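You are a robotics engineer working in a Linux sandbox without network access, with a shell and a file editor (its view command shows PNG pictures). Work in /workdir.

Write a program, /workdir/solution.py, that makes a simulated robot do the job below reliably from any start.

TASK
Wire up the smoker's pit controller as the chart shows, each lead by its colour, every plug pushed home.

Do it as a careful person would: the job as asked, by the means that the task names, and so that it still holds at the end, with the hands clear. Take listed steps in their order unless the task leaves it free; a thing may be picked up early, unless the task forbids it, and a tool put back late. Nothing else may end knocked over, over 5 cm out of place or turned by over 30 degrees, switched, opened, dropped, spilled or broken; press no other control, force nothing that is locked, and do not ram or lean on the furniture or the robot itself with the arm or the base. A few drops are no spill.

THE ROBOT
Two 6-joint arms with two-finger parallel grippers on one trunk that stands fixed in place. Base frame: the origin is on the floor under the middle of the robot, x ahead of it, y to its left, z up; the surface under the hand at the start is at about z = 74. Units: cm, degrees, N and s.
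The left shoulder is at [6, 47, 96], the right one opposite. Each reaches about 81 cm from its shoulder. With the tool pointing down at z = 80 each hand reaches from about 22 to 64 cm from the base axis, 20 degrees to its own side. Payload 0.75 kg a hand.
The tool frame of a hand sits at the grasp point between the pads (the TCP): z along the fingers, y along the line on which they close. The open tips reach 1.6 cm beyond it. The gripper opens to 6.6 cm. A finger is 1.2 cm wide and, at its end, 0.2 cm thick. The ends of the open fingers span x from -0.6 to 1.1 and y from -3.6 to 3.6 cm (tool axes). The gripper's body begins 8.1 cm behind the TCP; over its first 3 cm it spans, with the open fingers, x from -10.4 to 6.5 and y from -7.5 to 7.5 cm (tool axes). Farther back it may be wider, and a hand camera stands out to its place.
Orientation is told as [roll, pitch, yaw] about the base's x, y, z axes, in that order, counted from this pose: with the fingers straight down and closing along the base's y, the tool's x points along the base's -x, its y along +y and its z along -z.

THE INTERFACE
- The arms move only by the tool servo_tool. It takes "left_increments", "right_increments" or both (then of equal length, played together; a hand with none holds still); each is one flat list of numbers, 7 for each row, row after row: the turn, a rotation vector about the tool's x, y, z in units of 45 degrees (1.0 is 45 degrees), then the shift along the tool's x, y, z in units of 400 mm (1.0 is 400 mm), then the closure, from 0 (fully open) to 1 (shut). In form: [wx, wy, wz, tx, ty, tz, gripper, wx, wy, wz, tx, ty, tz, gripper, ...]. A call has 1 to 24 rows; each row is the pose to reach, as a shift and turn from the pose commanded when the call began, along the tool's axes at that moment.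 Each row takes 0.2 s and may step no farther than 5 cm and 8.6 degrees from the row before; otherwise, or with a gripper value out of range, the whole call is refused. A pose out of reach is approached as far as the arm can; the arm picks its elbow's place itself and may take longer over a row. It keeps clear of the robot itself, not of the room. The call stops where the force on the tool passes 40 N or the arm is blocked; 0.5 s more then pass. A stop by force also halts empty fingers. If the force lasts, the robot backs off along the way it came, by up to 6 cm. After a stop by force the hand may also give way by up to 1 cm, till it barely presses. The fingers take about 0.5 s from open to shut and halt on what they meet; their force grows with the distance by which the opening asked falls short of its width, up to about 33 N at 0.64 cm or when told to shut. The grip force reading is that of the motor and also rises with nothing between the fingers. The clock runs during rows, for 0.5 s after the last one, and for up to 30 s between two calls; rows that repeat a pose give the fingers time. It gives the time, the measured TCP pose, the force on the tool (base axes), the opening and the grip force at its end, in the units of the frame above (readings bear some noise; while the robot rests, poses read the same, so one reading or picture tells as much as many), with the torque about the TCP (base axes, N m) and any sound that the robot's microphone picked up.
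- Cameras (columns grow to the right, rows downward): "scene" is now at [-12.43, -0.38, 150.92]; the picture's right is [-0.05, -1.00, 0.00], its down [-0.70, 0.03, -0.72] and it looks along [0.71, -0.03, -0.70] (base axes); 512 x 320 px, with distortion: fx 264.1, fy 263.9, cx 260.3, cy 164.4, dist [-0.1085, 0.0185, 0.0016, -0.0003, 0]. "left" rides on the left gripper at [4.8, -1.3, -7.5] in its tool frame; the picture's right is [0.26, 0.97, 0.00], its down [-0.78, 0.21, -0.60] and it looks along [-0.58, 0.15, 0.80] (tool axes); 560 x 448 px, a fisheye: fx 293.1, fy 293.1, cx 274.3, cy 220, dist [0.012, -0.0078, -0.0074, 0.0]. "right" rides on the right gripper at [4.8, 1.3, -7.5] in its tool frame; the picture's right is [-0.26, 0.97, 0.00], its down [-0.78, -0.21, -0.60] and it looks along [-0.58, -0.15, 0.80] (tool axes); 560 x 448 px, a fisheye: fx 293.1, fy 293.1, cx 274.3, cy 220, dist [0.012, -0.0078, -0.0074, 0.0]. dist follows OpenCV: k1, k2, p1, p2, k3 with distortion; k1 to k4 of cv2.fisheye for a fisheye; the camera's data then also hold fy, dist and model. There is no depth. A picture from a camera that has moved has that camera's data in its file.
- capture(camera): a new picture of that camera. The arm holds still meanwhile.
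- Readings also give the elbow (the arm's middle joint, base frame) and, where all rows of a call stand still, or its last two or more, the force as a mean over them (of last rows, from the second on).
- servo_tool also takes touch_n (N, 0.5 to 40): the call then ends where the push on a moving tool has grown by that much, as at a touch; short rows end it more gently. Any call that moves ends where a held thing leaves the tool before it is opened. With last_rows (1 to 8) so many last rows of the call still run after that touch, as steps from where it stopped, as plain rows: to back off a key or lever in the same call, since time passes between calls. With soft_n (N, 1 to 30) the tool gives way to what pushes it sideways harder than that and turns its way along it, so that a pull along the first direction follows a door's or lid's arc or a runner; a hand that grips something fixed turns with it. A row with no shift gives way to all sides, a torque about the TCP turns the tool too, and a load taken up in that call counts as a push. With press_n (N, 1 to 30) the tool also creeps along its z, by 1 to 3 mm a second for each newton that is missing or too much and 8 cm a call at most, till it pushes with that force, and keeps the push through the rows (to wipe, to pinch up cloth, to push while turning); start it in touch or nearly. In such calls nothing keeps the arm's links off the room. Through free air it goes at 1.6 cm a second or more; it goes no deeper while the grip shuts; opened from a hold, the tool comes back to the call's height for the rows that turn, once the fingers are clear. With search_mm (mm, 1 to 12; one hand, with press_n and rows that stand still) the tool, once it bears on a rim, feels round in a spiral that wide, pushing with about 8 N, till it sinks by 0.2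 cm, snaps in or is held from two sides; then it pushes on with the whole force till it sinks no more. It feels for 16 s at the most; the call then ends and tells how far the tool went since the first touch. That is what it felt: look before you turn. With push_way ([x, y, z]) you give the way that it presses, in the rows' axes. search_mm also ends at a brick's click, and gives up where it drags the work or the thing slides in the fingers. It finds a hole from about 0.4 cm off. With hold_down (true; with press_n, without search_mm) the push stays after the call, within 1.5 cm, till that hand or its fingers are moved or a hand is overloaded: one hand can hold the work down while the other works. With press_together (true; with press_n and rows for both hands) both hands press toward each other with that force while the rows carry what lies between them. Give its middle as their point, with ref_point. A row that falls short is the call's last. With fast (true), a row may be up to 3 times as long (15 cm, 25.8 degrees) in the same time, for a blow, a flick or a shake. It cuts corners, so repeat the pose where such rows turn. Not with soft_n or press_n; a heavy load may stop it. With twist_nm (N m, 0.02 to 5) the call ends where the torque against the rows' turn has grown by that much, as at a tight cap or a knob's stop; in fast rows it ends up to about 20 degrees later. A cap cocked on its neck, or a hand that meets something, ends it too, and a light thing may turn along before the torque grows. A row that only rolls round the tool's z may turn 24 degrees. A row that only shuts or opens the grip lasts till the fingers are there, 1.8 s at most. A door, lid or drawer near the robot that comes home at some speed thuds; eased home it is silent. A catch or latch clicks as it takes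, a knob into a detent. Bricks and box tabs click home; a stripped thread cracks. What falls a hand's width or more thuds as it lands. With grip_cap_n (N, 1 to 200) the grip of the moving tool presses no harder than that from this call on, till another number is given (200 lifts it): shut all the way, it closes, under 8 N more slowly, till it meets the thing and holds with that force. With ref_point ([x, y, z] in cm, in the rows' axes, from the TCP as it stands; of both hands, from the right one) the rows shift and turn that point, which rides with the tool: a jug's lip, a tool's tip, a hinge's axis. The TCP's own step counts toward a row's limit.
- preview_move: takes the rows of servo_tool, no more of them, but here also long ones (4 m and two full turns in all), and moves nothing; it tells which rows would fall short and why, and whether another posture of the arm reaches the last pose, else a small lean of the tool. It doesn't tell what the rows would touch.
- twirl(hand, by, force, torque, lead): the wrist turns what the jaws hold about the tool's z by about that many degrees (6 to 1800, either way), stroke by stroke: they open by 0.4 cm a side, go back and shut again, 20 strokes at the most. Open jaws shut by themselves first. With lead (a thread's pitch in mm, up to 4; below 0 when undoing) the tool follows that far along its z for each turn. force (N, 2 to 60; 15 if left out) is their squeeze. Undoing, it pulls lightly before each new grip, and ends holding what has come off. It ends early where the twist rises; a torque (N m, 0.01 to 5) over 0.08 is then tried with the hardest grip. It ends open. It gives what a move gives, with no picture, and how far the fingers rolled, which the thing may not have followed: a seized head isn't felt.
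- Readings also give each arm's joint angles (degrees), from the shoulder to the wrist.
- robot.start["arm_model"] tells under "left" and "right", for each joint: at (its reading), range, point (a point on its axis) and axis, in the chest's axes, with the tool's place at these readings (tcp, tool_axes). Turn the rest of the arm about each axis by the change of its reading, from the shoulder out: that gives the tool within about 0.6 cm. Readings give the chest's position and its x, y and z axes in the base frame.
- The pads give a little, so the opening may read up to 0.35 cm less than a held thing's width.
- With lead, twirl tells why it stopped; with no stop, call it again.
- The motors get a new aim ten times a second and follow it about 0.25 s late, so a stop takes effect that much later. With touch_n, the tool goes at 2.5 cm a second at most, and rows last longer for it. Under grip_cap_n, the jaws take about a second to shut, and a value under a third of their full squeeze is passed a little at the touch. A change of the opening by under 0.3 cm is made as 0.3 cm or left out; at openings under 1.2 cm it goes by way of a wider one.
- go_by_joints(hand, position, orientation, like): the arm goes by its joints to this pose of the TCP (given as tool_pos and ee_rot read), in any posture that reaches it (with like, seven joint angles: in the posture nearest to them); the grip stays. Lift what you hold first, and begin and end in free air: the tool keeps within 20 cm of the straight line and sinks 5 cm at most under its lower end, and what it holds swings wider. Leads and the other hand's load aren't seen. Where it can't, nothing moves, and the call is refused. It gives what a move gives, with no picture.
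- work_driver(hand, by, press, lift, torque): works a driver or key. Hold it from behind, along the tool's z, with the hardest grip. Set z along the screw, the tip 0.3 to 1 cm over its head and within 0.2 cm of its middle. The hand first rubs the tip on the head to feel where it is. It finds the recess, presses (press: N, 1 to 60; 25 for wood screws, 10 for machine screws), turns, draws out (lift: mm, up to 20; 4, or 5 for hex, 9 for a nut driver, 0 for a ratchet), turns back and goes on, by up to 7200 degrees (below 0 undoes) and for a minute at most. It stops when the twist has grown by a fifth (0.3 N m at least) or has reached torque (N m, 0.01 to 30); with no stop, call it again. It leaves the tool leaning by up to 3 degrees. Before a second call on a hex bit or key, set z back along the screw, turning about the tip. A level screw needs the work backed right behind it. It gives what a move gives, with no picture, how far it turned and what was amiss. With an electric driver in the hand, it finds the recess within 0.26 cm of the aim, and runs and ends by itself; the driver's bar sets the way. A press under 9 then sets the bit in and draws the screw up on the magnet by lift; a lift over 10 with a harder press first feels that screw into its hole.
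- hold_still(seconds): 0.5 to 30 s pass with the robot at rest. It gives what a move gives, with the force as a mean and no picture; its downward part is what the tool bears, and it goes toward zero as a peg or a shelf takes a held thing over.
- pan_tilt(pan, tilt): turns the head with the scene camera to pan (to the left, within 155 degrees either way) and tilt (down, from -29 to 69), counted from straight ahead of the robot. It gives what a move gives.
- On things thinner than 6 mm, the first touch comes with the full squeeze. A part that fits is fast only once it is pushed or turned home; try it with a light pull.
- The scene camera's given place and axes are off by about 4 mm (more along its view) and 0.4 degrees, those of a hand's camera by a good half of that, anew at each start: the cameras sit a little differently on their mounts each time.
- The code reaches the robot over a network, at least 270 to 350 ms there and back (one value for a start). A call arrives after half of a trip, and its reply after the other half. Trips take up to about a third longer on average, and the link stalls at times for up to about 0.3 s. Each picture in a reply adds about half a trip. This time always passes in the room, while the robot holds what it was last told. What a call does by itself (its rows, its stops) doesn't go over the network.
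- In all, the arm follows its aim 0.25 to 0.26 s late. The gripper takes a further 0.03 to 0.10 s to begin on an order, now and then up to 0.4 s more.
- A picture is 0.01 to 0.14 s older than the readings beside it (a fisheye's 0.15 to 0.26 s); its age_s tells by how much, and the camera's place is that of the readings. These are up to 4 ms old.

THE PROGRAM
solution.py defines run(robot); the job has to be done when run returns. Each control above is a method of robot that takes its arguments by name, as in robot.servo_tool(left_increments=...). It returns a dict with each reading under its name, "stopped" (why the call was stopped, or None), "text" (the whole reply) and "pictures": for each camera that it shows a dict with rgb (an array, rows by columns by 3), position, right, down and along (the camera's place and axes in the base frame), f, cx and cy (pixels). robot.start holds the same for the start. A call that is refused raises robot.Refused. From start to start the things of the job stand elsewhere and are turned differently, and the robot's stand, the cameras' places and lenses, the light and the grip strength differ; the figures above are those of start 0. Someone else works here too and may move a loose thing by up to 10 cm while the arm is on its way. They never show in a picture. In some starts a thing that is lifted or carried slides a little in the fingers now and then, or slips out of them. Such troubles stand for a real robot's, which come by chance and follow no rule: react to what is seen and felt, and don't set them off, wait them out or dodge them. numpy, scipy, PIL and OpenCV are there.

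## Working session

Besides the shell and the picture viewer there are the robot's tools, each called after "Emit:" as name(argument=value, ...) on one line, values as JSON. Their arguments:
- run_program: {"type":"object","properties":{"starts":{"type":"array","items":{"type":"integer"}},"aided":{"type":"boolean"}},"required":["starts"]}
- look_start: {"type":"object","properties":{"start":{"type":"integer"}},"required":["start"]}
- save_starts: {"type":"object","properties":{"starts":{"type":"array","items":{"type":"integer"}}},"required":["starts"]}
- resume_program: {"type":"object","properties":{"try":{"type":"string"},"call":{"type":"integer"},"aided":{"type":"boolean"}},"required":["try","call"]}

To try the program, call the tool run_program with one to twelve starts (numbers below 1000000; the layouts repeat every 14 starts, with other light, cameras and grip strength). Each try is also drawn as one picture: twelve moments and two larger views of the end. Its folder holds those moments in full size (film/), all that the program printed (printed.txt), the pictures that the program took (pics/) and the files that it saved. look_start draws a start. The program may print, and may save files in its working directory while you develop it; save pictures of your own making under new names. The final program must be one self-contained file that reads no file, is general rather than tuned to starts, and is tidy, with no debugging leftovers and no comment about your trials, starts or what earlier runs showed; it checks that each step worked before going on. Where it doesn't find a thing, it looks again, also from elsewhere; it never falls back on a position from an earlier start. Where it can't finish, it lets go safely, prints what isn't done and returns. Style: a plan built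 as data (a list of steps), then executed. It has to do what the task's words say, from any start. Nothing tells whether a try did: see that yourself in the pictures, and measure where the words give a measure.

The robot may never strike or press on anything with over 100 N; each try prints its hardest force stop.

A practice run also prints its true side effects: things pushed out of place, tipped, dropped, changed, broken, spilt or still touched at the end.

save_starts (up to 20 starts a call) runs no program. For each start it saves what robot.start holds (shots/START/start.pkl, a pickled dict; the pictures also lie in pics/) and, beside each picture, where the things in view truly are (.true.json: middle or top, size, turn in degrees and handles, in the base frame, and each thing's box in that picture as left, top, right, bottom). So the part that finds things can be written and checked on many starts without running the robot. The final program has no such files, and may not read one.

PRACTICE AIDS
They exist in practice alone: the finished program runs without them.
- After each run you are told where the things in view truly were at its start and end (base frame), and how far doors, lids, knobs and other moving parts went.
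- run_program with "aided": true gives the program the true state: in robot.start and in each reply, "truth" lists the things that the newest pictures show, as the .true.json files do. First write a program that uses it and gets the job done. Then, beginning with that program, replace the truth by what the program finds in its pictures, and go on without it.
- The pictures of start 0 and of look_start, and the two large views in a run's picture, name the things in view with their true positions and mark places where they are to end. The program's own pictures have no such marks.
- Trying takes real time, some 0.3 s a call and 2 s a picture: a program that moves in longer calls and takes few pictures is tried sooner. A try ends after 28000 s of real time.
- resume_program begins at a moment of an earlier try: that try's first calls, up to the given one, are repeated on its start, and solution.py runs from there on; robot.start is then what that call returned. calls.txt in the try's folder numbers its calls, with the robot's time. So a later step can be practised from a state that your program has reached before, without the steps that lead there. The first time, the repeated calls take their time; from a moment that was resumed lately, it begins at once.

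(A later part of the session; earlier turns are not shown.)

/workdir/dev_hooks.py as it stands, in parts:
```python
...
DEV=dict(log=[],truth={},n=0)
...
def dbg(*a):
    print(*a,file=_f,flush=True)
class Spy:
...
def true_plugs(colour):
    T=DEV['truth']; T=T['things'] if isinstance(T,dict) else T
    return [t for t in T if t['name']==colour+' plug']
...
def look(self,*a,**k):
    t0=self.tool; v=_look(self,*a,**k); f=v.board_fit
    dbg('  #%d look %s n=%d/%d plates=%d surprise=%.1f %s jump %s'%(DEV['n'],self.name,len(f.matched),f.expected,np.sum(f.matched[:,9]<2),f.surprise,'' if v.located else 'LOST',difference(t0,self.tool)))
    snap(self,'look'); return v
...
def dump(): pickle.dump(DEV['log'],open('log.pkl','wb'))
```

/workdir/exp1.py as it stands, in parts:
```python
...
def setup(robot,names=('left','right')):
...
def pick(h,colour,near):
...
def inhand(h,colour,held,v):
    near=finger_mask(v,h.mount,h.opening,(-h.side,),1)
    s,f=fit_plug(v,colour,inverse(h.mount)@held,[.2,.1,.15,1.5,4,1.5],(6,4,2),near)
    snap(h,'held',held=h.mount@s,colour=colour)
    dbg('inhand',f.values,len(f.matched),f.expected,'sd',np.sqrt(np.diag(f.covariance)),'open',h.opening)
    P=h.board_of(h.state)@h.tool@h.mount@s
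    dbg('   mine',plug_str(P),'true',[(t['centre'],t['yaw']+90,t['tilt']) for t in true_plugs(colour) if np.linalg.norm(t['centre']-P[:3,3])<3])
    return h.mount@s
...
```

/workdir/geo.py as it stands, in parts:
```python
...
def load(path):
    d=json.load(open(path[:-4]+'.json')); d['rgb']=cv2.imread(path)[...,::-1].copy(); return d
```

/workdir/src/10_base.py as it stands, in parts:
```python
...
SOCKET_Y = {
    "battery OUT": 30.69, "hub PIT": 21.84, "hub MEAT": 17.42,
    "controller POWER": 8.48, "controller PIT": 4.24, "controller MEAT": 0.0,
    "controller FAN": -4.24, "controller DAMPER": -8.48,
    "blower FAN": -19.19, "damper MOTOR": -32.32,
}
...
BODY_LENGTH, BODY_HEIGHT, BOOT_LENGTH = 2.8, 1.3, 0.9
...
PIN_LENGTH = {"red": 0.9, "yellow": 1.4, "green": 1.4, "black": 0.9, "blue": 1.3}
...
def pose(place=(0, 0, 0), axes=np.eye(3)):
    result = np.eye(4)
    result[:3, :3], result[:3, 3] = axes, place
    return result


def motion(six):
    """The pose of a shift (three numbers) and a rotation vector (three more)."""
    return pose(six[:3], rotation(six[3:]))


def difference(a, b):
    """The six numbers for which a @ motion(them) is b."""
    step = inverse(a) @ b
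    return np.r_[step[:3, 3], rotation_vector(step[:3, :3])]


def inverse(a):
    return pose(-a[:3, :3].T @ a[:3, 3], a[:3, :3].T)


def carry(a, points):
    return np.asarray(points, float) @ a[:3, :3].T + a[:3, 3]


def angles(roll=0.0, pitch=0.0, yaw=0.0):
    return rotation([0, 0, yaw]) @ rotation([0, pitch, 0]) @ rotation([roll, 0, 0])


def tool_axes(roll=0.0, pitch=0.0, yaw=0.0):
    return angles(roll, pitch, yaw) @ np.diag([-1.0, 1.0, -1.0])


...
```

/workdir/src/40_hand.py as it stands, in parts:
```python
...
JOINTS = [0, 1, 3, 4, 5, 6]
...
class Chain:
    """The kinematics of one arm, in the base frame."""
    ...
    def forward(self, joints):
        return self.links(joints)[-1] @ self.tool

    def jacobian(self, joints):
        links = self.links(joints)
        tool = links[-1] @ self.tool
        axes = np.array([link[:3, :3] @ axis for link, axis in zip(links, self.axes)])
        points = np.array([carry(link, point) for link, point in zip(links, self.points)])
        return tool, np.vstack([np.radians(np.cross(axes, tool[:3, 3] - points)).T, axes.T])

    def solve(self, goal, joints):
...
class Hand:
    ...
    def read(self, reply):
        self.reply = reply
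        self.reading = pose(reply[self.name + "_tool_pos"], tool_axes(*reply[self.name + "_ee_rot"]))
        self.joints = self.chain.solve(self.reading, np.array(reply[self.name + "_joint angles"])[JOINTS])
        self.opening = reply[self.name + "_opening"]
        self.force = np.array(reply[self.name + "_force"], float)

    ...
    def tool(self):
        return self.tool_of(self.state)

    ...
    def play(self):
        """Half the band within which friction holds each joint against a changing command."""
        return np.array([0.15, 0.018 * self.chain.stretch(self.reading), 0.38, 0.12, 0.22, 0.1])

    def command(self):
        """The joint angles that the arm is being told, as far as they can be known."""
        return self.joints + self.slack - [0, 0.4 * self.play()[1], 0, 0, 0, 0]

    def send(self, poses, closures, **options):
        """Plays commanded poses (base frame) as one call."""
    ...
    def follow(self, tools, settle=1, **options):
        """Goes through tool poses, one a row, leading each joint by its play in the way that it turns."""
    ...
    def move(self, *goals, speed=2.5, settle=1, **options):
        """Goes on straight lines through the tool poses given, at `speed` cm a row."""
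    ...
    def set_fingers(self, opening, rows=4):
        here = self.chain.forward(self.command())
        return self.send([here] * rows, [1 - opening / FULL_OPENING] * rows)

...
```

```bash
cd /workdir; cat dev_hooks.py exp1.py build.sh; cat mont.py geo.py
```

```text
# ---- development hooks
import pickle, time as _time
np.set_printoptions(suppress=True, precision=2, linewidth=200)
DEV=dict(log=[],truth={},n=0)
_f=open('dbg.txt','w')
def dbg(*a):
    print(*a,file=_f,flush=True)
class Spy:
    def __init__(s,r): s._r=r; s.calls=0; s.t=0
    def __getattr__(s,k):
        v=getattr(s._r,k)
        if k in('start','Refused'): return v
        def f(**kw):
            o=v(**kw); s.calls+=1; DEV['n']=s.calls
            if 'time' in o: s.t=o['time']
            if 'truth' in o: DEV['truth']=o['truth']
            if k=='capture': DEV['pic']=o['pictures'][kw['camera']]
            extra=[l for l in o['text'].split('\n') if not l.startswith(('time:','left_','right_','chest','head pan','taken','left joints','right joints'))]
            if extra: dbg('   #%d'%s.calls,extra)
            return o
        return f
def tool_str(T):
    from scipy.spatial.transform import Rotation as Rot
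    return '%s %s'%(T[:3,3].round(2),Rot.from_matrix(T[:3,:3]@np.diag([-1.,1,-1])).as_euler('xyz',degrees=True).round(1))
def plug_str(T):
    from scipy.spatial.transform import Rotation as Rot
    return '%s %s'%(T[:3,3].round(2),Rot.from_matrix(T[:3,:3]).as_euler('xyz',degrees=True).round(1))
def true_plugs(colour):
    T=DEV['truth']; T=T['things'] if isinstance(T,dict) else T
    return [t for t in T if t['name']==colour+' plug']
def snap(hand,tag,**kw):
    DEV['log'].append(dict(n=DEV['n'],tag=tag,pic=DEV['pic'],truth=DEV['truth'],hand=hand.name,mount=hand.mount,tool=hand.tool,opening=hand.opening,state=hand.state,doubt=hand.doubt,joints=hand.joints,**kw))
_look=Hand.look
def look(self,*a,**k):
    t0=self.tool; v=_look(self,*a,**k); f=v.board_fit
    dbg('  #%d look %s n=%d/%d plates=%d surprise=%.1f %s jump %s'%(DEV['n'],self.name,len(f.matched),f.expected,np.sum(f.matched[:,9]<2),f.surprise,'' if v.located else 'LOST',difference(t0,self.tool)))
    snap(self,'look'); return v
Hand.look=look
def dump(): pickle.dump(DEV['log'],open('log.pkl','wb'))

GRIP_PITCH=30
def grip_pose(pitch=GRIP_PITCH,clear=0.12):
    axes=tool_axes(pitch=-pitch); heel=axes@FINGER_HEEL
    return pose(np.array([-0.35,0,-BODY_HEIGHT/2+clear])-heel,axes)
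def setup(robot,names=('left','right')):
    H={n:Hand(robot,n) for n in ('left','right')}
    for h in H.values():
        h.move(inverse(h.board_of(h.state))@pose([30,46*h.side,96],tool_axes()))
    robot.pan_tilt(pan=0,tilt=50)
    b=find_board(View(robot.capture(camera='scene')['pictures']['scene'])); dbg('board',b)
    for n in names:
        h=H[n]; h.state[:4]=b
        h.move(inverse(h.board_of(h.state))@pose([32,36*h.side,90],tool_axes(pitch=25)))
        dbg('mount',h.find_mount(),h.mount[:3,3]-h.given_mount[:3,3])
        for k,(y,yaw,p) in enumerate(((26,0,25),(16,-15,20),(10,10,30))):
            h.move(pose([-13,y*h.side,6],tool_axes(pitch=-p,yaw=yaw*h.side)),settle=2); h.look(search=k==0); dbg(h.state)
        h.move(inverse(h.board_of(h.state))@pose([30,46*h.side,96],tool_axes()))
    return H
def pick(h,colour,near):
    t=min(true_plugs(colour),key=lambda t:np.linalg.norm(np.array(t['centre'][:2])-near))
    P=inverse(h.board_of(h.state))@pose(t['centre'],angles(yaw=t['yaw']+90));P[2,3]=TABLE+.65
    G=grip_pose();h.closure=1-3.0/6.6
    for up,reach in ((5,(14,9,5,3,2)),(2.2,(6,4,2))):
        h.move(pose([0,0,up])@P@G,settle=2); v=h.look()
        s,f=fit_plug(v,colour,inverse(h.camera)@P,[.5,.5,.05,1,1,6],reach); P=h.camera@s
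        dbg('plug',plug_str(P),f.values,len(f.matched),f.expected,'true',t['centre'],t['yaw']+90,'mine',carry(h.board_of(h.state),P[:3,3]))
        P=pose([*P[:2,3],TABLE+.65],angles(yaw=heading(P)))
    h.move(pose([0,0,.5])@P@G,speed=.8);dbg('err',difference(pose([0,0,.5])@P@G,h.tool),h.force)
    h.move(P@G,speed=.3);dbg('err',difference(P@G,h.tool),h.force)
    h.settle_at(P@G);dbg('err',difference(P@G,h.tool),h.force)
    h.look();dbg('err',difference(P@G,h.tool),h.force)
    o=h.set_fingers(0,5);dbg('open',h.opening,o[h.name+'_grip_force'],'err',difference(P@G,h.tool))
    held=inverse(h.tool)@P; h.look()
    h.move(pose([0,0,5])@h.tool,settle=2)
    return held
def inhand(h,colour,held,v):
    near=finger_mask(v,h.mount,h.opening,(-h.side,),1)
    s,f=fit_plug(v,colour,inverse(h.mount)@held,[.2,.1,.15,1.5,4,1.5],(6,4,2),near)
    snap(h,'held',held=h.mount@s,colour=colour)
    dbg('inhand',f.values,len(f.matched),f.expected,'sd',np.sqrt(np.diag(f.covariance)),'open',h.opening)
    P=h.board_of(h.state)@h.tool@h.mount@s
    dbg('   mine',plug_str(P),'true',[(t['centre'],t['yaw']+90,t['tilt']) for t in true_plugs(colour) if np.linalg.norm(t['centre']-P[:3,3])<3])
    return h.mount@s
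def run(robot):
    robot=Spy(robot)
    try:
        H=setup(robot,('left',));h=H['left'];colour='red'
        h.move(pose([-15,10,8],tool_axes(pitch=-25)));h.look()
        held=pick(h,colour,[42.2,14.4]); inhand(h,colour,held,h.look())
        y=SOCKET_Y['controller POWER'];nose=BODY_LENGTH/2+PIN_LENGTH[colour]
        for gap in (3,1.5,.5):
            goal=pose([-nose-gap,y,0])@inverse(held)
            h.move(goal,speed=2 if gap==3 else .5,settle=2);h.settle_at(goal);v=h.look();hh=inhand(h,colour,held,v)
            dbg('tip',carry(h.tool@held,[nose,0,0])-[0,y,0],carry(h.tool@hh,[nose,0,0])-[0,y,0],h.force)
        dbg('calls',robot.calls)
        for x in np.arange(-.2,4,.3):
            here=h.chain.forward(h.command());h.send([pose([.3,0,0])@here]*2,[1,1])
            dbg('push tip',carry(h.tool@held,[nose,0,0])-[0,y,0],h.force,h.opening)
        inhand(h,colour,held,h.look())
        h.set_fingers(2.6);h.look()
        h.move(pose([-2,0,4])@h.tool);h.look()
    finally: dump()
#!/bin/bash
cd /workdir; cat src/*.py "$@" > solution.py; python3 -m py_compile solution.py
import sys,cv2,numpy as np
def mont(ims,cols,out,s=1.0):
    ims=[cv2.imread(i) if isinstance(i,str) else i for i in ims]
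    if s!=1: ims=[cv2.resize(i,None,fx=s,fy=s,interpolation=cv2.INTER_CUBIC if s>1 else cv2.INTER_AREA) for i in ims]
    h=max(i.shape[0] for i in ims);w=max(i.shape[1] for i in ims)
    rows=(len(ims)+cols-1)//cols
    M=np.zeros((rows*h,cols*w,3),np.uint8)
    for k,i in enumerate(ims):
        if i.ndim==2: i=cv2.cvtColor(i,cv2.COLOR_GRAY2BGR)
        M[k//cols*h:k//cols*h+i.shape[0],k%cols*w:k%cols*w+i.shape[1]]=i
    cv2.imwrite(out,M)
if __name__=='__main__':
    mont(sys.argv[4:],int(sys.argv[2]),sys.argv[1],float(sys.argv[3]))
import numpy as np, cv2, json, pickle
from scipy.spatial.transform import Rotation as Rot
class Cam:
    def __init__(s,pic):
        s.rgb=pic.get('rgb'); s.p=np.array(pic['position'],float)
        R=np.array([pic['right'],pic['down'],pic['along']],float).T
        u,_,vt=np.linalg.svd(R); s.R=u@vt
        s.f=np.array([pic['f'],pic['fy']]); s.c=np.array([pic['cx'],pic['cy']]); s.k=np.array(pic['dist'],float); s.fish=pic['model']=='fisheye'
    def pix(s,X):
        X=np.asarray(X,float)
        if s.fish:
            r=np.hypot(X[...,0],X[...,1])+1e-12; t=np.arctan2(r,X[...,2]); t2=t*t; k=s.k
            d=t*(1+t2*(k[0]+t2*(k[1]+t2*(k[2]+t2*k[3]))))
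            return X[...,:2]*(d/r)[...,None]*s.f+s.c
        x=X[...,0]/X[...,2];y=X[...,1]/X[...,2];r2=x*x+y*y;k=s.k
        a=1+r2*(k[0]+r2*(k[1]+r2*k[4]))
        return np.stack([x*a+2*k[2]*x*y+k[3]*(r2+2*x*x),y*a+k[2]*(r2+2*y*y)+2*k[3]*x*y],-1)*s.f+s.c
    def proj(s,P,R=None,p=None):
        return s.pix((np.asarray(P,float)-(s.p if p is None else p))@(s.R if R is None else R))
    def ray(s,uv):
        q=(np.asarray(uv,float)-s.c)/s.f;k=s.k
        if s.fish:
            d=np.linalg.norm(q,axis=-1)+1e-12;t=d.copy()
            for _ in range(10):
                t2=t*t;t=d/(1+t2*(k[0]+t2*(k[1]+t2*(k[2]+t2*k[3]))))
            return np.concatenate([q*(np.sin(t)/d)[...,None],np.cos(t)[...,None]],-1)
        x=q.copy()
        for _ in range(20):
            X=np.concatenate([x,np.ones(x.shape[:-1]+(1,))],-1); x=x+q-(s.pix(X)-s.c)/s.f
        X=np.concatenate([x,np.ones(x.shape[:-1]+(1,))],-1)
        return X/np.linalg.norm(X,axis=-1,keepdims=True)
    def onz(s,uv,z):
        d=s.ray(uv)@s.R.T
        return s.p+d*((z-s.p[2])/d[...,2])[...,None]
def load(path):
    d=json.load(open(path[:-4]+'.json')); d['rgb']=cv2.imread(path)[...,::-1].copy(); return d
```

```bash
cd /workdir; python3 mont.py v/a.png 3 1 runs/007_start0/pics/{030,035,042,050,057,077}_left.png
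```

```text
(no output)
```

View /workdir/v/a.png

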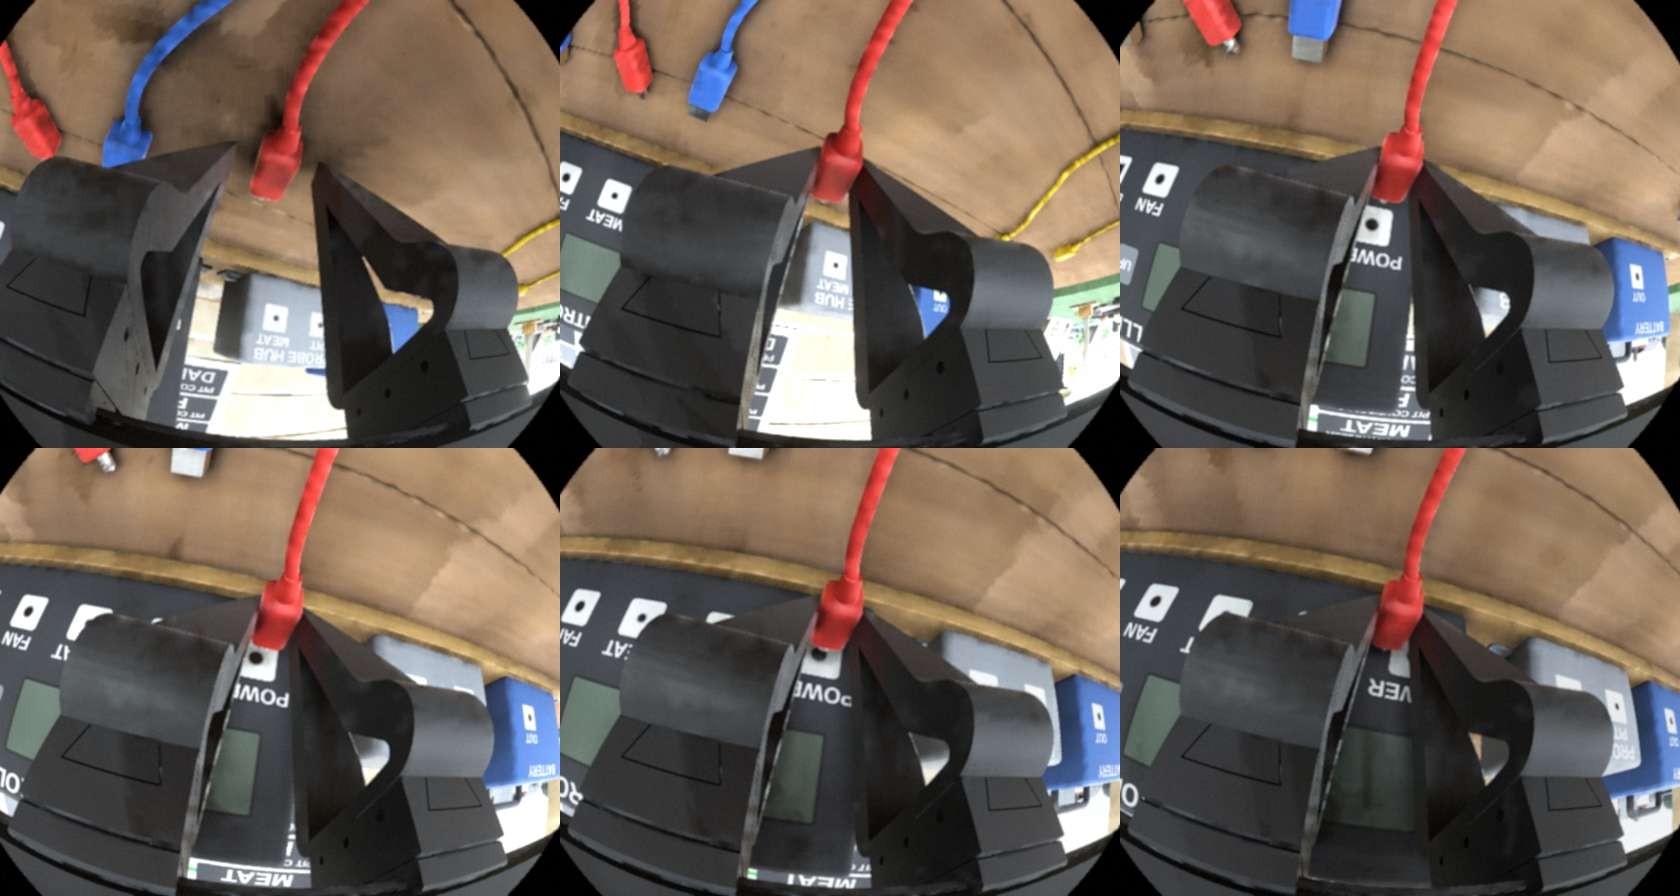

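```bash
cd /workdir; sed -n 44,56p runs/007_start0/calls.txt | cut -c1-400; python3 - <<'E'
import pickle
s=pickle.load(open('shots/0/start.pkl','rb'))
print(s.keys()); print(s['text'][:1500]); print(s['arm_model']['left'])
E
```

```text
44 74.0 s servo_tool
45 75.4 s servo_tool
46 75.8 s capture
47 77.2 s servo_tool
48 78.5 s servo_tool
49 79.8 s servo_tool
50 81.0 s servo_tool
51 82.4 s servo_tool
52 83.6 s servo_tool
53 84.9 s servo_tool
54 86.1 s servo_tool
55 87.3 s servo_tool
56 88.6 s servo_tool
dict_keys(['stopped', 'text', 'time', 'left_tool_pos', 'left_ee_rot', 'left_force', 'left_torque', 'left_opening', 'left_grip_force', 'left_joint angles', 'left_elbow', 'right_tool_pos', 'right_ee_rot', 'right_force', 'right_torque', 'right_opening', 'right_grip_force', 'right_joint angles', 'right_elbow', 'chest position', 'chest axes', 'head pan, tilt', 'pictures', 'arm_model'])
time: 0.0
left_tool_pos: [40.67, 23.84, 103.18]
left_ee_rot: [0.4, 0.5, -0.1]
left_force: [-0.6, -0.1, 0.4]
left_torque: [-0.01, 0.04, -0.03]
left_opening: 6.6
left_grip_force: 0.1
left_joint angles: [33.8, 11.8, 0.0, 80.1, 0.0, 88.8, 33.7]
left_elbow: [15.9, 40.39, 124.2]
right_tool_pos: [28.03, -7.45, 107.7]
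right_ee_rot: [-0.7, 0.3, 0.1]
right_force: [-0.1, 0.2, -0.7]
right_torque: [0.06, -0.02, 0.02]
right_opening: 6.6
right_grip_force: 0.1
right_joint angles: [60.9, 20.5, 0.0, 58.6, 0.0, 101.7, 60.8]
right_elbow: [13.8, -32.89, 121.99]
chest position: [-0.01, -0.01, 95.99]
chest axes: [[1.0, 0.0, 0.0], [0.0, 1.0, 0.0], [0.0, 0.0, 1.0]]
head pan, tilt: [-2.6, 44.3]
{'at': [33.77, 11.77, 0.0, 80.11, 0.01, 88.79, 33.67], 'range': [[-175.0, 175.0], [-104.0, 70.0], [0.0, 0.0], [2.0, 178.0], [-175.0, 175.0], [-105.0, 126.0], [-175.0, 175.0]], 'point': [[6.0, 47.0, -4.8], [6.0, 47.0, 0.0], [6.0, 47.0, 0.0], [15.94, 40.36, 28.15], [32.55, 29.25, 27.5], [40.86, 23.69, 27.17], [40.76, 23.76, 16.69]], 'axis': [[0.0, 0.0, -1.0], [0.5558, 0.8313, 0.0], [0.0, 0.0, 0.0], [0.5558, 0.8313, 0.0], [-0.8309, 0.5555, 0.0329], [0.5558, 0.8313, -0.0001], [0.0098, -0.0064, 0.9999]], 'slides': [False, False, False, False, False, False, False], 'tcp': [40.67, 23.82, 7.19], 'tool_axes': [[-1.0, 0.0009, 0.009], [0.0009, 1.0, 0.0064], [-0.009, 0.0064, -0.9999]]}
```

```bash
cd /workdir; python3 - <<'E'
s=open('dev_hooks.py').read()
s=s.replace("            if 'time' in o: s.t=o['time']\n","            if 'time' in o: s.t=o['time']; DEV['calls'].append((s.calls,k,kw,{a:b for a,b in o.items() if a not in('pictures','truth','arm_model')}))\n")
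s=s.replace("DEV=dict(log=[],","DEV=dict(log=[],calls=[],")
s=s.replace("def dump(): pickle.dump(DEV['log'],open('log.pkl','wb'))","def dump(): pickle.dump(DEV['log'],open('log.pkl','wb')); pickle.dump(DEV['calls'],open('calls.pkl','wb'))")
s=s.replace("'left joints','right joints'))]","'left joints','right joints','stops so far'))]")
open('dev_hooks.py','w').write(s)
e=open('exp1.py').read()
e=e[:e.index('def run(robot)')]
open('exp_lib.py','w').write(e)
E
cat > exp2.py <<'E'
def approach(h,colour,held,name,roll=0,last=0.15,off=(0,0)):
    y=SOCKET_Y[name];nose=BODY_LENGTH/2+PIN_LENGTH[colour]
    def goal(gap): return pose([-nose-gap,y+off[0],off[1]],angles(roll=roll))@inverse(held)
    h.move(pose([0,0,1])@goal(4.5),goal(3),speed=2,settle=2);v=h.look();held=inhand(h,colour,held,v)
    h.move(goal(2),speed=.5,settle=2);v=h.look();held=inhand(h,colour,held,v)
    tip=lambda:carry(h.tool@held,[nose,0,0])-[0,y,0]
    for gap in (1.4,1.0,.7,.4,last):
        h.follow([goal(gap)],2);dbg('tip',gap,tip(),difference(goal(gap),h.tool)[3:],h.force,h.slack/h.play())
    return held,tip,goal
def leave(h,colour,held,tip):
    v=h.look();hh=inhand(h,colour,held,v);dbg('before opening',tip(),h.force)
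    h.set_fingers(2.6);dbg('opened',tip(),h.force);h.look()
    h.move(h.tool@pose([0,0,-5]));h.look()
    dbg('TRUE',[(t['centre'],t['yaw']+90,t['tilt']) for t in true_plugs(colour)])
def press(h,tip,**kw):
    way=h.tool[0,:3]
    o=h.send([h.chain.forward(h.command())]*kw.pop('rows',4),[1]*24,push_way=way.tolist(),**kw)
    dbg('pressed',kw,tip(),h.force,h.opening,'t',o['time'])
def run(robot):
    robot=Spy(robot)
    try:
        H=setup(robot,('left',));h=H['left']
        for colour,near,name,how in (('red',[42.2,14.4],'controller POWER',0),('red',[42,3],'battery OUT',1),('yellow',[45,25],'hub PIT',2)):
            dbg('=====',colour,name)
            h.move(pose([-15,SOCKET_Y[name],8],tool_axes(pitch=-25)));h.look()
            dbg('TRUE',[(t['centre'],t['yaw']+90,t['tilt']) for t in true_plugs(colour)])
            if colour=='red' and how==1:
                h.move(pose([-15,5,10],tool_axes(pitch=-25)));h.look()
                near=min(true_plugs(colour),key=lambda t:t['centre'][2])['centre'][:2]
            held=pick(h,colour,near); held=inhand(h,colour,held,h.look())
            held,tip,goal=approach(h,colour,held,name)
            if how==0:
                press(h,tip,press_n=20,search_mm=4)
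            if how==1:
                for gap in np.arange(-.1,-1.2,-.25):
                    h.follow([goal(gap)],2);dbg('tip',gap,tip(),h.force)
                for k in range(6):
                    here=h.chain.forward(h.command());h.send([pose([.3,0,0])@here]*3,[1,1,1])
                    dbg('push tip',tip(),h.force,h.opening)
                    if h.force[0]<-30:break
            if how==2:
                for n in (6,12,18,24): press(h,tip,press_n=n,rows=12)
            leave(h,colour,held,tip)
    finally: dump()
E
./build.sh dev_hooks.py exp_lib.py exp2.py; python3 - <<'E'
import json,glob
for f in glob.glob('/workdir/shots/0/pics/*scene*.true.json'):
    T=json.load(open(f)); T=T['things'] if isinstance(T,dict) else T
    for t in T:
        if 'plug' in t['name']: print(t['name'],t['centre'],t['yaw']+90)
E
```

```text
yellow plug [42.6, 45.0, 74.6] 28.0
yellow plug [47.4, 36.2, 74.6] 28.0
red plug [42.2, 14.4, 74.6] 19.0
red plug [45.8, 5.0, 74.6] 18.0
blue plug [45.3, 9.3, 74.6] -1.0
blue plug [44.7, -0.7, 74.7] -5.0
green plug [43.4, -8.3, 74.6] -33.0
green plug [38.0, -16.7, 74.6] -33.0
black plug [49.1, -20.7, 74.6] -17.0
black plug [46.3, -30.3, 74.6] -17.0
```

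Emit:
run_program(starts=[0], aided=true)

```text
start 0: the program ran to its end; ended at 187 s after 116 calls; force stops 2, the hardest at 40 N; side effects: none; picture: runs/008_start0/film.png
truly, at the start (base frame, cm): yellow lead middle [34.3, 34.9, 74.3]; yellow plug middle [42.6, 45.0, 74.6], turned -62.0 degrees; yellow plug middle [47.4, 36.2, 74.6], turned -62.0 degrees; red lead middle [32.7, 5.7, 74.6]; red plug middle [42.2, 14.4, 74.6], turned -71.0 degrees; red plug middle [45.8, 5.0, 74.6], turned -72.0 degrees; blue lead middle [33.0, 5.4, 74.5]; blue plug middle [45.3, 9.3, 74.6], turned -91.0 degrees; blue plug middle [44.7, -0.7, 74.7], turned -95.0 degrees; green lead middle [30.6, -5.8, 74.3]; green plug middle [43.4, -8.3, 74.6], turned -123.0 degrees; green plug middle [38.0, -16.7, 74.6], turned -123.0 degrees; black lead middle [35.9, -23.4, 74.3]; black plug middle [49.1, -20.7, 74.6], turned -107.0 degrees; black plug middle [46.3, -30.3, 74.6], turned -107.0 degrees; wiring chart middle [78.1, 6.1, 91.8], turned -86.0 degrees
truly, at the end (base frame, cm): yellow lead middle [36.6, 32.4, 75.2]; yellow plug middle [42.7, 45.0, 74.6], turned -62.0 degrees; yellow plug middle [52.4, 26.7, 78.5], turned -90.0 degrees; red lead middle [48.4, 24.5, 78.0]; red plug middle [52.6, 13.4, 78.4], turned -90.0 degrees; red plug middle [52.6, 35.3, 78.5], turned -84.0 degrees; blue lead middle [41.4, 15.7, 74.4]; blue plug middle [46.4, 8.8, 74.6], turned -179.0 degrees; blue plug middle [44.8, 1.0, 74.6], turned -154.0 degrees; green lead middle [30.6, -5.8, 74.3]; green plug middle [43.4, -8.3, 74.6], turned -123.0 degrees; green plug middle [38.0, -16.7, 74.6], turned -123.0 degrees; black lead middle [35.9, -23.4, 74.3]; black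 plug middle [49.1, -20.7, 74.6], turned -107.0 degrees; black plug middle [46.3, -30.3, 74.6], turned -107.0 degrees; wiring chart middle [78.1, 6.1, 91.8], turned -86.0 degrees
```

```bash
cd /workdir; grep -v '^  #.*look' runs/008_start0/dbg.txt | cut -c1-420
```

```text
board [54.6  6.4 78.5 -1.5]
mount True [-0.08  0.06 -0.43]
[54.38  5.64 78.49 -0.6  -1.66 -0.12  0.23  0.8  -0.92 -0.29]
[54.41  5.23 78.57  0.29 -1.11 -0.62  0.22  2.69 -0.21 -1.06]
[54.49  5.13 78.49  0.43 -0.79 -0.44  0.09  2.25 -0.55 -0.34]
===== red controller POWER
TRUE [([42.2, 14.4, 74.6], 19.0, 90), ([45.8, 5.0, 74.6], 18.0, 90)]
plug [-11.93   9.55  -3.8 ] [-1.3 -0.2 18.3] [ 0.32  0.09  0.05 -1.29 -0.25 -0.27] 59 61 true [42.2, 14.4, 74.6] 19.0 mine [42.51 14.57 74.7 ]
plug [-11.81   9.6   -3.86] [-1.   0.9 17.8] [ 0.13  0.01 -0.01 -1.01  0.94 -0.43] 61 67 true [42.2, 14.4, 74.6] 19.0 mine [42.64 14.61 74.64]
err [ 0.06  0.09  0.09 -0.07 -0.01 -0.25] [ 0.2 -2.9  4. ]
err [-0.15 -0.12 -0.02  0.33 -0.22 -0.08] [-4.6  4.5  5. ]
err [ 0.01  0.03  0.05 -0.11  0.17  0.34] [-1.5  5.9  4.6]
err [-0.02  0.08  0.   -0.17  0.13  0.33] [-1.5  5.9  4.6]
open 1.19 33.2 err [ 0.08  0.    0.03 -0.18  0.26  0.34]
inhand [ 0.05  0.02 -0.    1.2   1.57 -2.09] 33 45 sd [0.07 0.02 0.05 1.07 1.02 0.47] open 1.19
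   mine [42.69 14.77 79.1 ] [ 1.6  1.4 16.4] true [([42.1, 14.6, 79.1], 17.0, 91)]
inhand [-0.17  0.    0.11 -0.53  0.41  1.34] 38 46 sd [0.07 0.02 0.05 1.12 1.   0.43] open 1.19
   mine [49.07 13.44 78.96] [-1.   0.3  2.3] true [([48.6, 13.3, 78.9], 2.0, 93)]
inhand [-0.05 -0.    0.01 -1.19  0.74  0.35] 38 46 sd [0.06 0.02 0.05 0.99 0.89 0.44] open 1.19
   mine [50.2  13.41 78.56] [-1.5  0.9  0.6] true [([49.7, 13.3, 78.4], 0.0, 93)]
tip 1.4 [-1.5   0.14 -0.12] [ 0.09 -0.15 -0.27] [-8.9  9.3  2.1] [-0.89  0.99 -1.   -1.    1.   -1.  ]
tip 1.0 [-1.16 -0.11  0.  ] [-0.22  0.03  0.17] [-9.5  9.1  3.3] [-1.    0.99 -1.    1.    1.   -1.  ]
tip 0.7 [-0.59  0.1  -0.04] [-0.12  0.32 -0.15] [-8.1  7.2  4.3] [-1.    0.99 -1.    1.   -1.   -1.  ]
tip 0.4 [-0.23 -0.01  0.08] [ 0.25 -0.29  0.08] [-7.2  6.3  3.3] [-0.05  1.   -1.   -1.   -1.    0.51]
tip 0.15 [-0.17  0.09  0.01] [-0.07  0.03 -0.41] [-9.8  8.9  2.8] [-0.53  1.   -1.    1.    1.   -1.  ]
   #37 ['the left tool went since the first touch: [0.73, -0.05, 0.03]', 'heard: snap', 'stopped in row 4 (left hand): the force on the tool passed its limit at 40 N (the readings are from after the stop); the commanded pose is now the measured one']
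pressed {'press_n': 20, 'search_mm': 4} [ 0.81 -0.03 -0.18] [-0.8 -2.1  5.9] 1.18 t 67.9
inhand [-0.2  -0.02  0.08  0.82 -2.18 -0.34] 39 48 sd [0.09 0.02 0.06 0.88 1.28 0.42] open 1.18
   mine [52.9  13.45 78.58] [2.1 0.4 0.9] true [([52.6, 13.3, 78.4], 2.0, 93)]
before opening [ 0.86 -0.   -0.13] [-0.8 -2.1  5.9]
opened [ 0.91 -0.06 -0.15] [ 6.5 -5.4  1.1]
TRUE [([52.6, 13.4, 78.4], 1.0, 92), ([45.8, 4.8, 74.6], 24.0, 90)]
===== red battery OUT
TRUE [([52.6, 13.4, 78.4], 1.0, 92), ([45.8, 4.8, 74.6], 24.0, 90)]
plug [-8.35 -0.11 -3.86] [-0.   0.3 23.6] [ 0.44 -0.1  -0.01 -0.02  0.25  0.04] 51 60 true [45.8, 4.8, 74.6] 24.0 mine [46.23  4.89 74.58]
plug [-8.38 -0.11 -3.85] [ 0.7 -0.1 24.6] [-0.03  0.01  0.    0.68 -0.14  0.97] 62 69 true [45.8, 4.8, 74.6] 24.0 mine [46.18  4.91 74.61]
err [-0.01 -0.16  0.17  0.17  0.03 -0.06] [-9.7 15.6  4.1]
err [ 0.01  0.18  0.08 -0.15 -0.57 -0.09] [  6.6 -11.6   6.7]
err [ 0.09 -0.15 -0.17  0.15  0.14 -0.23] [-10.2  15.9   3.6]
err [ 0.04 -0.11 -0.17  0.12  0.08 -0.18] [-10.2  15.9   3.6]
open 1.18 32.8 err [ 0.18 -0.19 -0.12  0.15  0.18 -0.3 ]
inhand [ 0.27 -0.16 -0.14  0.    2.62 -0.97] 29 42 sd [0.08 0.02 0.06 1.17 1.08 0.5 ] open 1.18
   mine [46.47  5.24 78.89] [ 1.   2.4 24.4] true [([45.8, 5.0, 79.0], 26.0, 88)]
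inhand [-0.17  0.02  0.04 -2.43 -2.25  2.28] 41 46 sd [0.07 0.02 0.05 1.02 1.07 0.47] open 1.18
   mine [49.15 35.44 78.86] [-3.5 -2.5  2.9] true [([48.8, 35.1, 78.8], 1.0, 95)]
inhand [ 0.12  0.03 -0.08 -0.97 -1.5   0.4 ] 44 48 sd [0.07 0.02 0.05 1.05 1.06 0.46] open 1.18
   mine [50.4  35.86 79.03] [-1.2 -2.1  0.8] true [([49.9, 35.5, 79.0], -1.0, 93)]
tip 1.4 [-1.36 -0.06 -0.16] [-0.03  0.21 -0.16] [-9.8  5.6  2.5] [ 0.56  0.97 -1.    1.    1.   -1.  ]
tip 1.0 [-1.05 -0.09 -0.1 ] [ 0.07 -0.02  0.18] [-9.5  3.5  4.4] [-1.    0.99 -1.    1.    1.   -1.  ]
tip 0.7 [-0.74 -0.04  0.03] [-0.02 -0.12  0.17] [-9.4  3.7  1.9] [-1.    0.99 -1.    1.    1.   -1.  ]
tip 0.4 [-0.4   0.07  0.07] [-0.25  0.1  -0.07] [-9.2  2.4  2.5] [-1.    0.99 -1.    1.    1.   -1.  ]
tip 0.15 [-0.12 -0.04 -0.08] [ 0.4  -0.01  0.  ] [-8.3  1.8  3.4] [-1.  1. -1.  1. -1. -1.]
tip -0.1 [ 0.02  0.13 -0.05] [-9.1  3.9  3.7]
tip -0.35 [ 0.2   0.08 -0.1 ] [-9.6  3.9  4.5]
tip -0.6 [ 0.41  0.08 -0.11] [-16.5   6.1   4.7]
tip -0.8499999999999999 [ 0.6   0.08 -0.14] [-24.1   6.3  10.7]
   #75 ['heard: snap']
tip -1.0999999999999999 [ 1.    0.05 -0.15] [-24.8   7.3   9.1]
push tip [ 1.06  0.02 -0.23] [-35.    9.1  13.8] 1.19
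inhand [-0.08 -0.03  0.02  0.09 -0.51 -1.19] 33 47 sd [0.09 0.02 0.07 1.19 1.2  0.45] open 1.19
   mine [53.06 35.87 78.48] [-0.   0.1 -0.4] true [([52.6, 35.5, 78.5], -1.0, 91)]
before opening [ 1.07  0.13 -0.11] [-35.    9.1  13.8]
opened [ 1.93 -0.32  0.35] [-10.8   4.3   5.3]
TRUE [([52.6, 13.4, 78.4], 1.0, 92), ([52.6, 35.5, 78.5], 0.0, 90)]
===== yellow hub PIT
TRUE [([42.6, 45.0, 74.6], 28.0, 90), ([47.4, 36.2, 74.6], 28.0, 90)]
plug [-6.95 31.31 -3.83] [-0.8 -0.2 27.8] [ 0.01  0.17  0.02 -0.81 -0.21  0.25] 41 60 true [47.4, 36.2, 74.6] 28.0 mine [47.34 36.35 74.63]
plug [-6.88 31.47 -3.86] [ 0.1 -0.  27.9] [ 0.13  0.11 -0.01  0.11 -0.02  0.11] 57 70 true [47.4, 36.2, 74.6] 28.0 mine [47.4  36.51 74.6 ]
err [ 0.02 -0.09  0.03 -0.08  0.04  0.01] [-8.2  1.6  5.8]
err [-0.08 -0.13 -0.02  0.05 -0.16 -0.08] [-3.8  0.7  4.7]
err [-0.02 -0.01 -0.02 -0.01  0.04 -0.17] [ 7.9 -2.8 -3.2]
err [-0.07  0.06 -0.04 -0.02  0.06 -0.11] [ 7.9 -2.8 -3.2]
open 1.19 33.0 err [ 0.08  0.14 -0.06 -0.41 -0.06 -0.34]
inhand [-0.23  0.18  0.22 -1.44  1.6  -0.66] 18 46 sd [0.1  0.03 0.08 1.23 1.28 1.38] open 1.19
   mine [46.8  36.72 79.3 ] [-0.6  2.2 27.4] true [([46.9, 36.5, 79.2], 29.0, 91)]
inhand [-0.05 -0.01  0.01  0.25 -0.44  2.32] 19 48 sd [0.1  0.02 0.07 1.23 1.25 0.42] open 1.19
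   mine [48.73 27.04 78.99] [-0.4 -1.2  3.3] true [([48.7, 26.8, 79.0], 3.0, 94)]
inhand [ 0.05 -0.   -0.01 -0.07 -1.51 -0.18] 19 48 sd [0.1  0.02 0.07 1.22 1.28 0.43] open 1.19
   mine [49.86 26.96 78.48] [ 0.1 -1.3  0.6] true [([49.7, 26.7, 78.5], 0.0, 93)]
tip 1.4 [-1.45  0.03 -0.12] [-0.04  0.34  0.08] [-9.1  5.2  2.9] [-1.    0.98 -1.    1.    1.   -1.  ]
tip 1.0 [-1.04  0.06 -0.07] [-0.02  0.14  0.07] [-9.   6.   3.3] [-1.    0.99 -1.   -0.46  1.   -1.  ]
tip 0.7 [-0.78 -0.01 -0.05] [ 0.08 -0.06  0.06] [-9.6  5.8  3.2] [-1.  1. -1.  1.  1. -1.]
tip 0.4 [-0.35  0.04 -0.01] [-0.05 -0.14 -0.38] [-8.8  5.5  3. ] [-1.    0.99 -1.    1.    1.   -1.  ]
tip 0.15 [-0.16 -0.03 -0.03] [-0.09  0.11  0.25] [-10.8   5.5   3.6] [-1.    0.99 -1.    1.    1.   -1.  ]
pressed {'press_n': 6} [ 0.83 -0.02 -0.09] [-16.4   8.5   6.8] 1.18 t 173.0
pressed {'press_n': 12} [ 1.01 -0.03 -0.15] [-23.9   9.7  10.8] 1.18 t 176.4
pressed {'press_n': 18} [ 1.06 -0.02 -0.28] [-26.9   9.2  13.3] 1.18 t 179.6
   #111 ['stopped in row 3 (left hand): the force on the tool passed its limit at 40 N (the readings are from after the stop); the commanded pose is now the measured one']
pressed {'press_n': 24} [ 1.06 -0.   -0.31] [-3.1  1.2  4.7] 1.18 t 180.9
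inhand [-0.15 -0.03  0.09  0.25 -2.18 -0.59] 27 52 sd [0.07 0.02 0.06 1.3  1.19 0.65] open 1.18
   mine [52.51 26.92 78.34] [ 1.  -0.6  0.5] true [([52.4, 26.7, 78.4], 0.0, 94)]
before opening [ 1.12  0.06 -0.25] [-3.1  1.2  4.7]
opened [ 1.17 -0.1  -0.27] [-0.3 -1.3  0. ]
TRUE [([42.7, 45.0, 74.6], 28.0, 90), ([52.4, 26.7, 78.5], 0.0, 90)]
```

View /workdir/runs/008_start0/film.png

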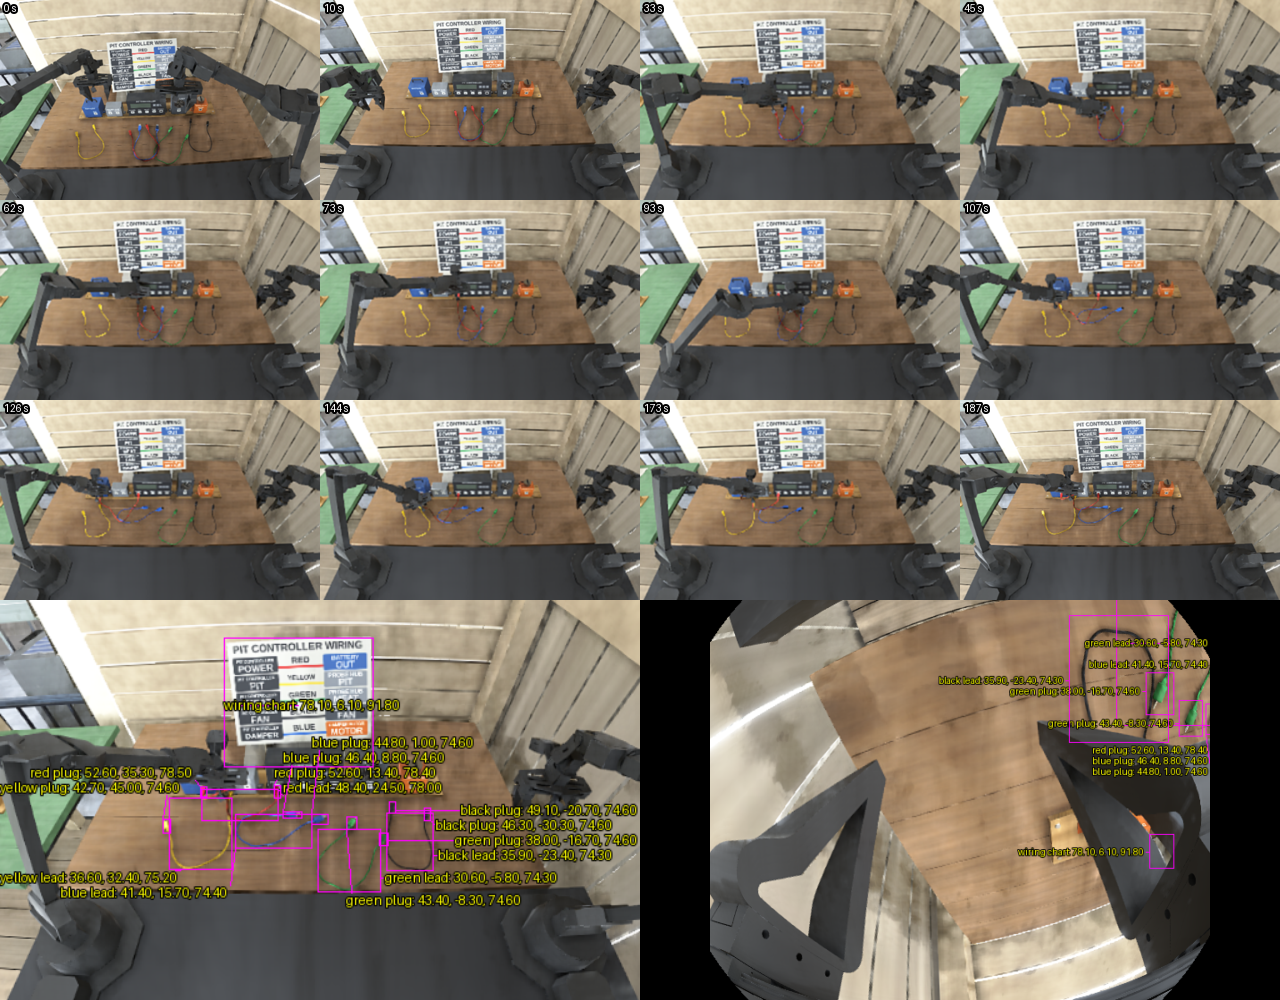

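```bash
cd /workdir; cat > an5.py <<'E'
import pickle,sys,numpy as np
src=''.join(open(f).read() for f in ('src/10_base.py','src/20_view.py','src/30_plug.py','src/40_hand.py'))
exec(src)
np.set_printoptions(suppress=True,precision=2,linewidth=200)
st=pickle.load(open('shots/0/start.pkl','rb'));ch=Chain(st,'left')
C=pickle.load(open('runs/008_start0/calls.pkl','rb'))
rd=lambda o:pose(o['left_tool_pos'],tool_axes(*o['left_ee_rot']))
cmd=rd(st);seg=0;D=[]
for n,k,kw,o in C:
    if k!='servo_tool' or 'left_increments' not in kw: continue
    r=np.array(kw['left_increments']).reshape(-1,7)[-1]
    cmd=cmd@motion(np.r_[r[3:6]*40,r[:3]*45])
    q=ch.solve(rd(o),np.array(o['left_joint angles'])[JOINTS])
    if o['stopped'] or 'press_n' in kw: seg+=1;cmd=rd(o);print(n,'reset');continue
    qc=ch.solve(cmd,q);_,J=ch.jacobian(q)
    tau=-(np.degrees(J[:3]).T/100@np.array(o['left_force'])+J[3:].T@np.array(o['left_torque']))
    D.append((n,seg,*(qc-q),*tau));
    if n>20 and (n<45 or 60<n<80): print(n,seg,qc-q,tau,o['left_force'],o['left_torque'])
D=np.array(D)
for j in range(6):
    for s in (0,1):
        d=D[D[:,1]==s];p=np.polyfit(d[:,2+j],d[:,8+j],1);print(j,s,p,np.std(np.polyval(p,d[:,2+j])-d[:,8+j]).round(3),np.std(d[:,8+j]).round(3))
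E
python3 an5.py
```

```text
21 0 [-0.05  0.62 -0.09  0.28 -0.47 -0.07] [ 0.29  0.94 -1.46 -0.28 -1.36 -0.03] [-4.6, 4.5, 5.0] [0.21, 0.04, 0.17]
22 0 [ 0.22  0.57  0.53  0.25 -0.07  0.34] [ 1.45  1.37 -0.81  0.18 -0.96 -0.01] [-1.5, 5.9, 4.6] [-0.31, -0.09, -0.19]
24 0 [ 0.16  0.53  0.64  0.01 -0.21  0.5 ] [-0.3   1.91  1.07  0.2   0.24 -0.03] [-0.3, -0.2, 3.5] [-0.28, -0.03, -0.13]
26 0 [ 0.1  -1.94  0.2   0.35 -0.02 -0.03] [-0.3  -2.78 -0.83 -0.23  0.75  0.09] [1.4, -1.5, -6.9] [-0.16, -0.09, -0.22]
28 0 [-0.22  0.27 -0.06  0.17 -0.62 -0.41] [ 0.76  0.06 -3.27 -0.37 -2.13  0.  ] [-8.7, 8.4, 4.0] [0.23, -0.01, 0.14]
30 0 [-0.09  0.5  -0.27 -0.25 -0.19  0.14] [ 0.71 -0.48 -3.49 -0.36 -1.85  0.09] [-8.7, 8.7, 2.7] [-0.04, -0.05, -0.13]
32 0 [-0.07  0.65 -0.78  0.38  0.59 -0.62] [ 1.05 -0.74 -3.68 -0.61 -1.83 -0.1 ] [-8.9, 9.3, 2.1] [-0.28, -0.03, -0.06]
33 0 [-0.37  0.62 -0.68  0.64  0.19 -0.68] [ 0.64 -0.13 -3.38 -0.42 -1.82  0.06] [-9.5, 9.1, 3.3] [-0.18, -0.09, -0.19]
34 0 [-0.15  0.49 -0.3  -0.06 -0.52  0.02] [ 0.72  0.42 -2.63 -0.36 -1.95 -0.06] [-8.1, 7.2, 4.3] [0.2, 0.09, 0.2]
35 0 [-0.01  0.53 -0.33  0.   -0.12  0.17] [ 0.62  0.06 -2.5  -0.4  -1.74 -0.06] [-7.2, 6.3, 3.3] [0.18, 0.15, 0.19]
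36 0 [-0.08  0.62 -0.47  0.26  0.3  -0.39] [ 0.57 -0.39 -3.49 -0.44 -1.84  0.05] [-9.8, 8.9, 2.8] [-0.17, -0.12, -0.17]
37 reset
39 1 [-0.   -0.02 -0.07  0.45  0.29 -0.06] [-0.13  1.81  2.98  0.41  1.21 -0.07] [6.5, -5.4, 1.1] [0.14, 0.14, 0.18]
41 1 [ 0.2  -1.41 -0.35  0.82  1.07 -0.61] [-0.85 -0.57  3.35  0.47  2.61  0.07] [10.4, -9.5, -4.6] [-0.18, -0.16, -0.2]
43 1 [ 0.4  -0.8  -0.48  0.76  1.83 -0.33] [-0.7  -0.55  2.7   0.13  1.35  0.04] [8.7, -5.3, -3.5] [0.2, 0.19, 0.05]
62 1 [ 0.03  0.4  -0.28  4.01  0.98 -3.94] [-0.29  1.05 -1.99 -0.25 -0.47 -0.09] [-8.4, 1.2, 5.5] [0.17, -0.02, 0.22]
64 1 [ 0.2   0.75 -0.6   0.82  1.62 -0.59] [ 0.4   0.97 -1.99 -0.16 -0.67 -0.02] [-7.8, 3.3, 4.8] [-0.23, -0.07, -0.12]
66 1 [ 0.41  0.56 -0.32 -0.25  1.4   0.28] [ 1.11 -0.47 -3.69 -0.15 -1.44  0.06] [-9.8, 5.6, 2.5] [-0.19, -0.14, -0.18]
67 1 [ 0.07  0.48 -0.42  0.12  1.56 -0.04] [ 0.42  0.54 -2.76 -0.33 -1.03 -0.12] [-9.5, 3.5, 4.4] [-0.24, -0.09, 0.0]
68 1 [-0.04  0.57 -0.57  0.6   1.62 -0.44] [ 0.36 -0.55 -3.39 -0.16 -1.15  0.08] [-9.4, 3.7, 1.9] [-0.13, -0.16, -0.17]
69 1 [-0.08  0.66 -0.46  0.32  1.2  -0.24] [-0.15 -0.13 -2.92 -0.23 -0.88  0.03] [-9.2, 2.4, 2.5] [-0.19, -0.17, -0.15]
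70 1 [ 0.1   0.56 -0.49 -0.41  1.25  0.61] [-0.09  0.   -2.69 -0.14 -1.25  0.06] [-8.3, 1.8, 3.4] [0.26, 0.14, 0.08]
71 1 [ 0.24  0.54 -0.39 -0.36  1.08  0.26] [ 0.54  0.33 -2.76 -0.11 -1.12  0.06] [-9.1, 3.9, 3.7] [-0.15, -0.16, -0.16]
72 1 [ 0.26  0.65 -0.8  -0.59  1.05  0.59] [ 0.76  0.24 -3.12 -0.14 -1.67  0.01] [-9.6, 3.9, 4.5] [0.22, 0.13, 0.11]
73 1 [ 0.21  0.63 -0.86 -0.45  0.89  0.05] [ 0.73 -0.45 -5.59 -0.35 -2.26  0.04] [-16.5, 6.1, 4.7] [-0.12, -0.15, -0.12]
74 1 [ 0.1   0.71 -1.22 -0.08  0.27 -0.49] [ 0.22  0.82 -7.19 -0.52 -3.35  0.01] [-24.1, 6.3, 10.7] [0.3, 0.11, 0.16]
75 1 [ 0.21  0.63 -1.28 -0.9   0.28 -0.04] [ 0.48  0.27 -7.66 -0.57 -3.29 -0.04] [-24.8, 7.3, 9.1] [-0.03, -0.12, 0.02]
76 1 [ 0.07  0.74 -1.57 -1.08  0.12 -0.09] [  0.1    0.83 -10.44  -0.88  -4.45  -0.07] [-35.0, 9.1, 13.8] [-0.13, -0.08, 0.01]
78 1 [ 0.03  0.49 -0.41 -0.45  0.62  0.12] [ 0.79  0.75 -3.04 -0.22 -1.58 -0.07] [-10.8, 4.3, 5.3] [0.0, -0.01, 0.08]
108 reset
109 reset
110 reset
111 reset
0 0 [-0.49  0.52] 0.624 0.632
0 1 [-0.47  0.29] 0.808 0.811
1 0 [ 0.98 -0.23] 0.949 1.135
1 1 [ 0.51 -0.11] 1.403 1.471
2 0 [ 3.38 -1.49] 1.441 2.094
2 1 [ 2.23 -0.07] 2.937 3.343
3 0 [-0.3  -0.21] 0.258 0.278
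3 1 [ 0.13 -0.21] 0.367 0.387
4 0 [ 0.05 -1.09] 1.123 1.123
4 1 [ 1.84 -2.82] 1.628 1.772
5 0 [-0.01 -0.01] 0.053 0.053
5 1 [0.02 0.01] 0.062 0.065
```

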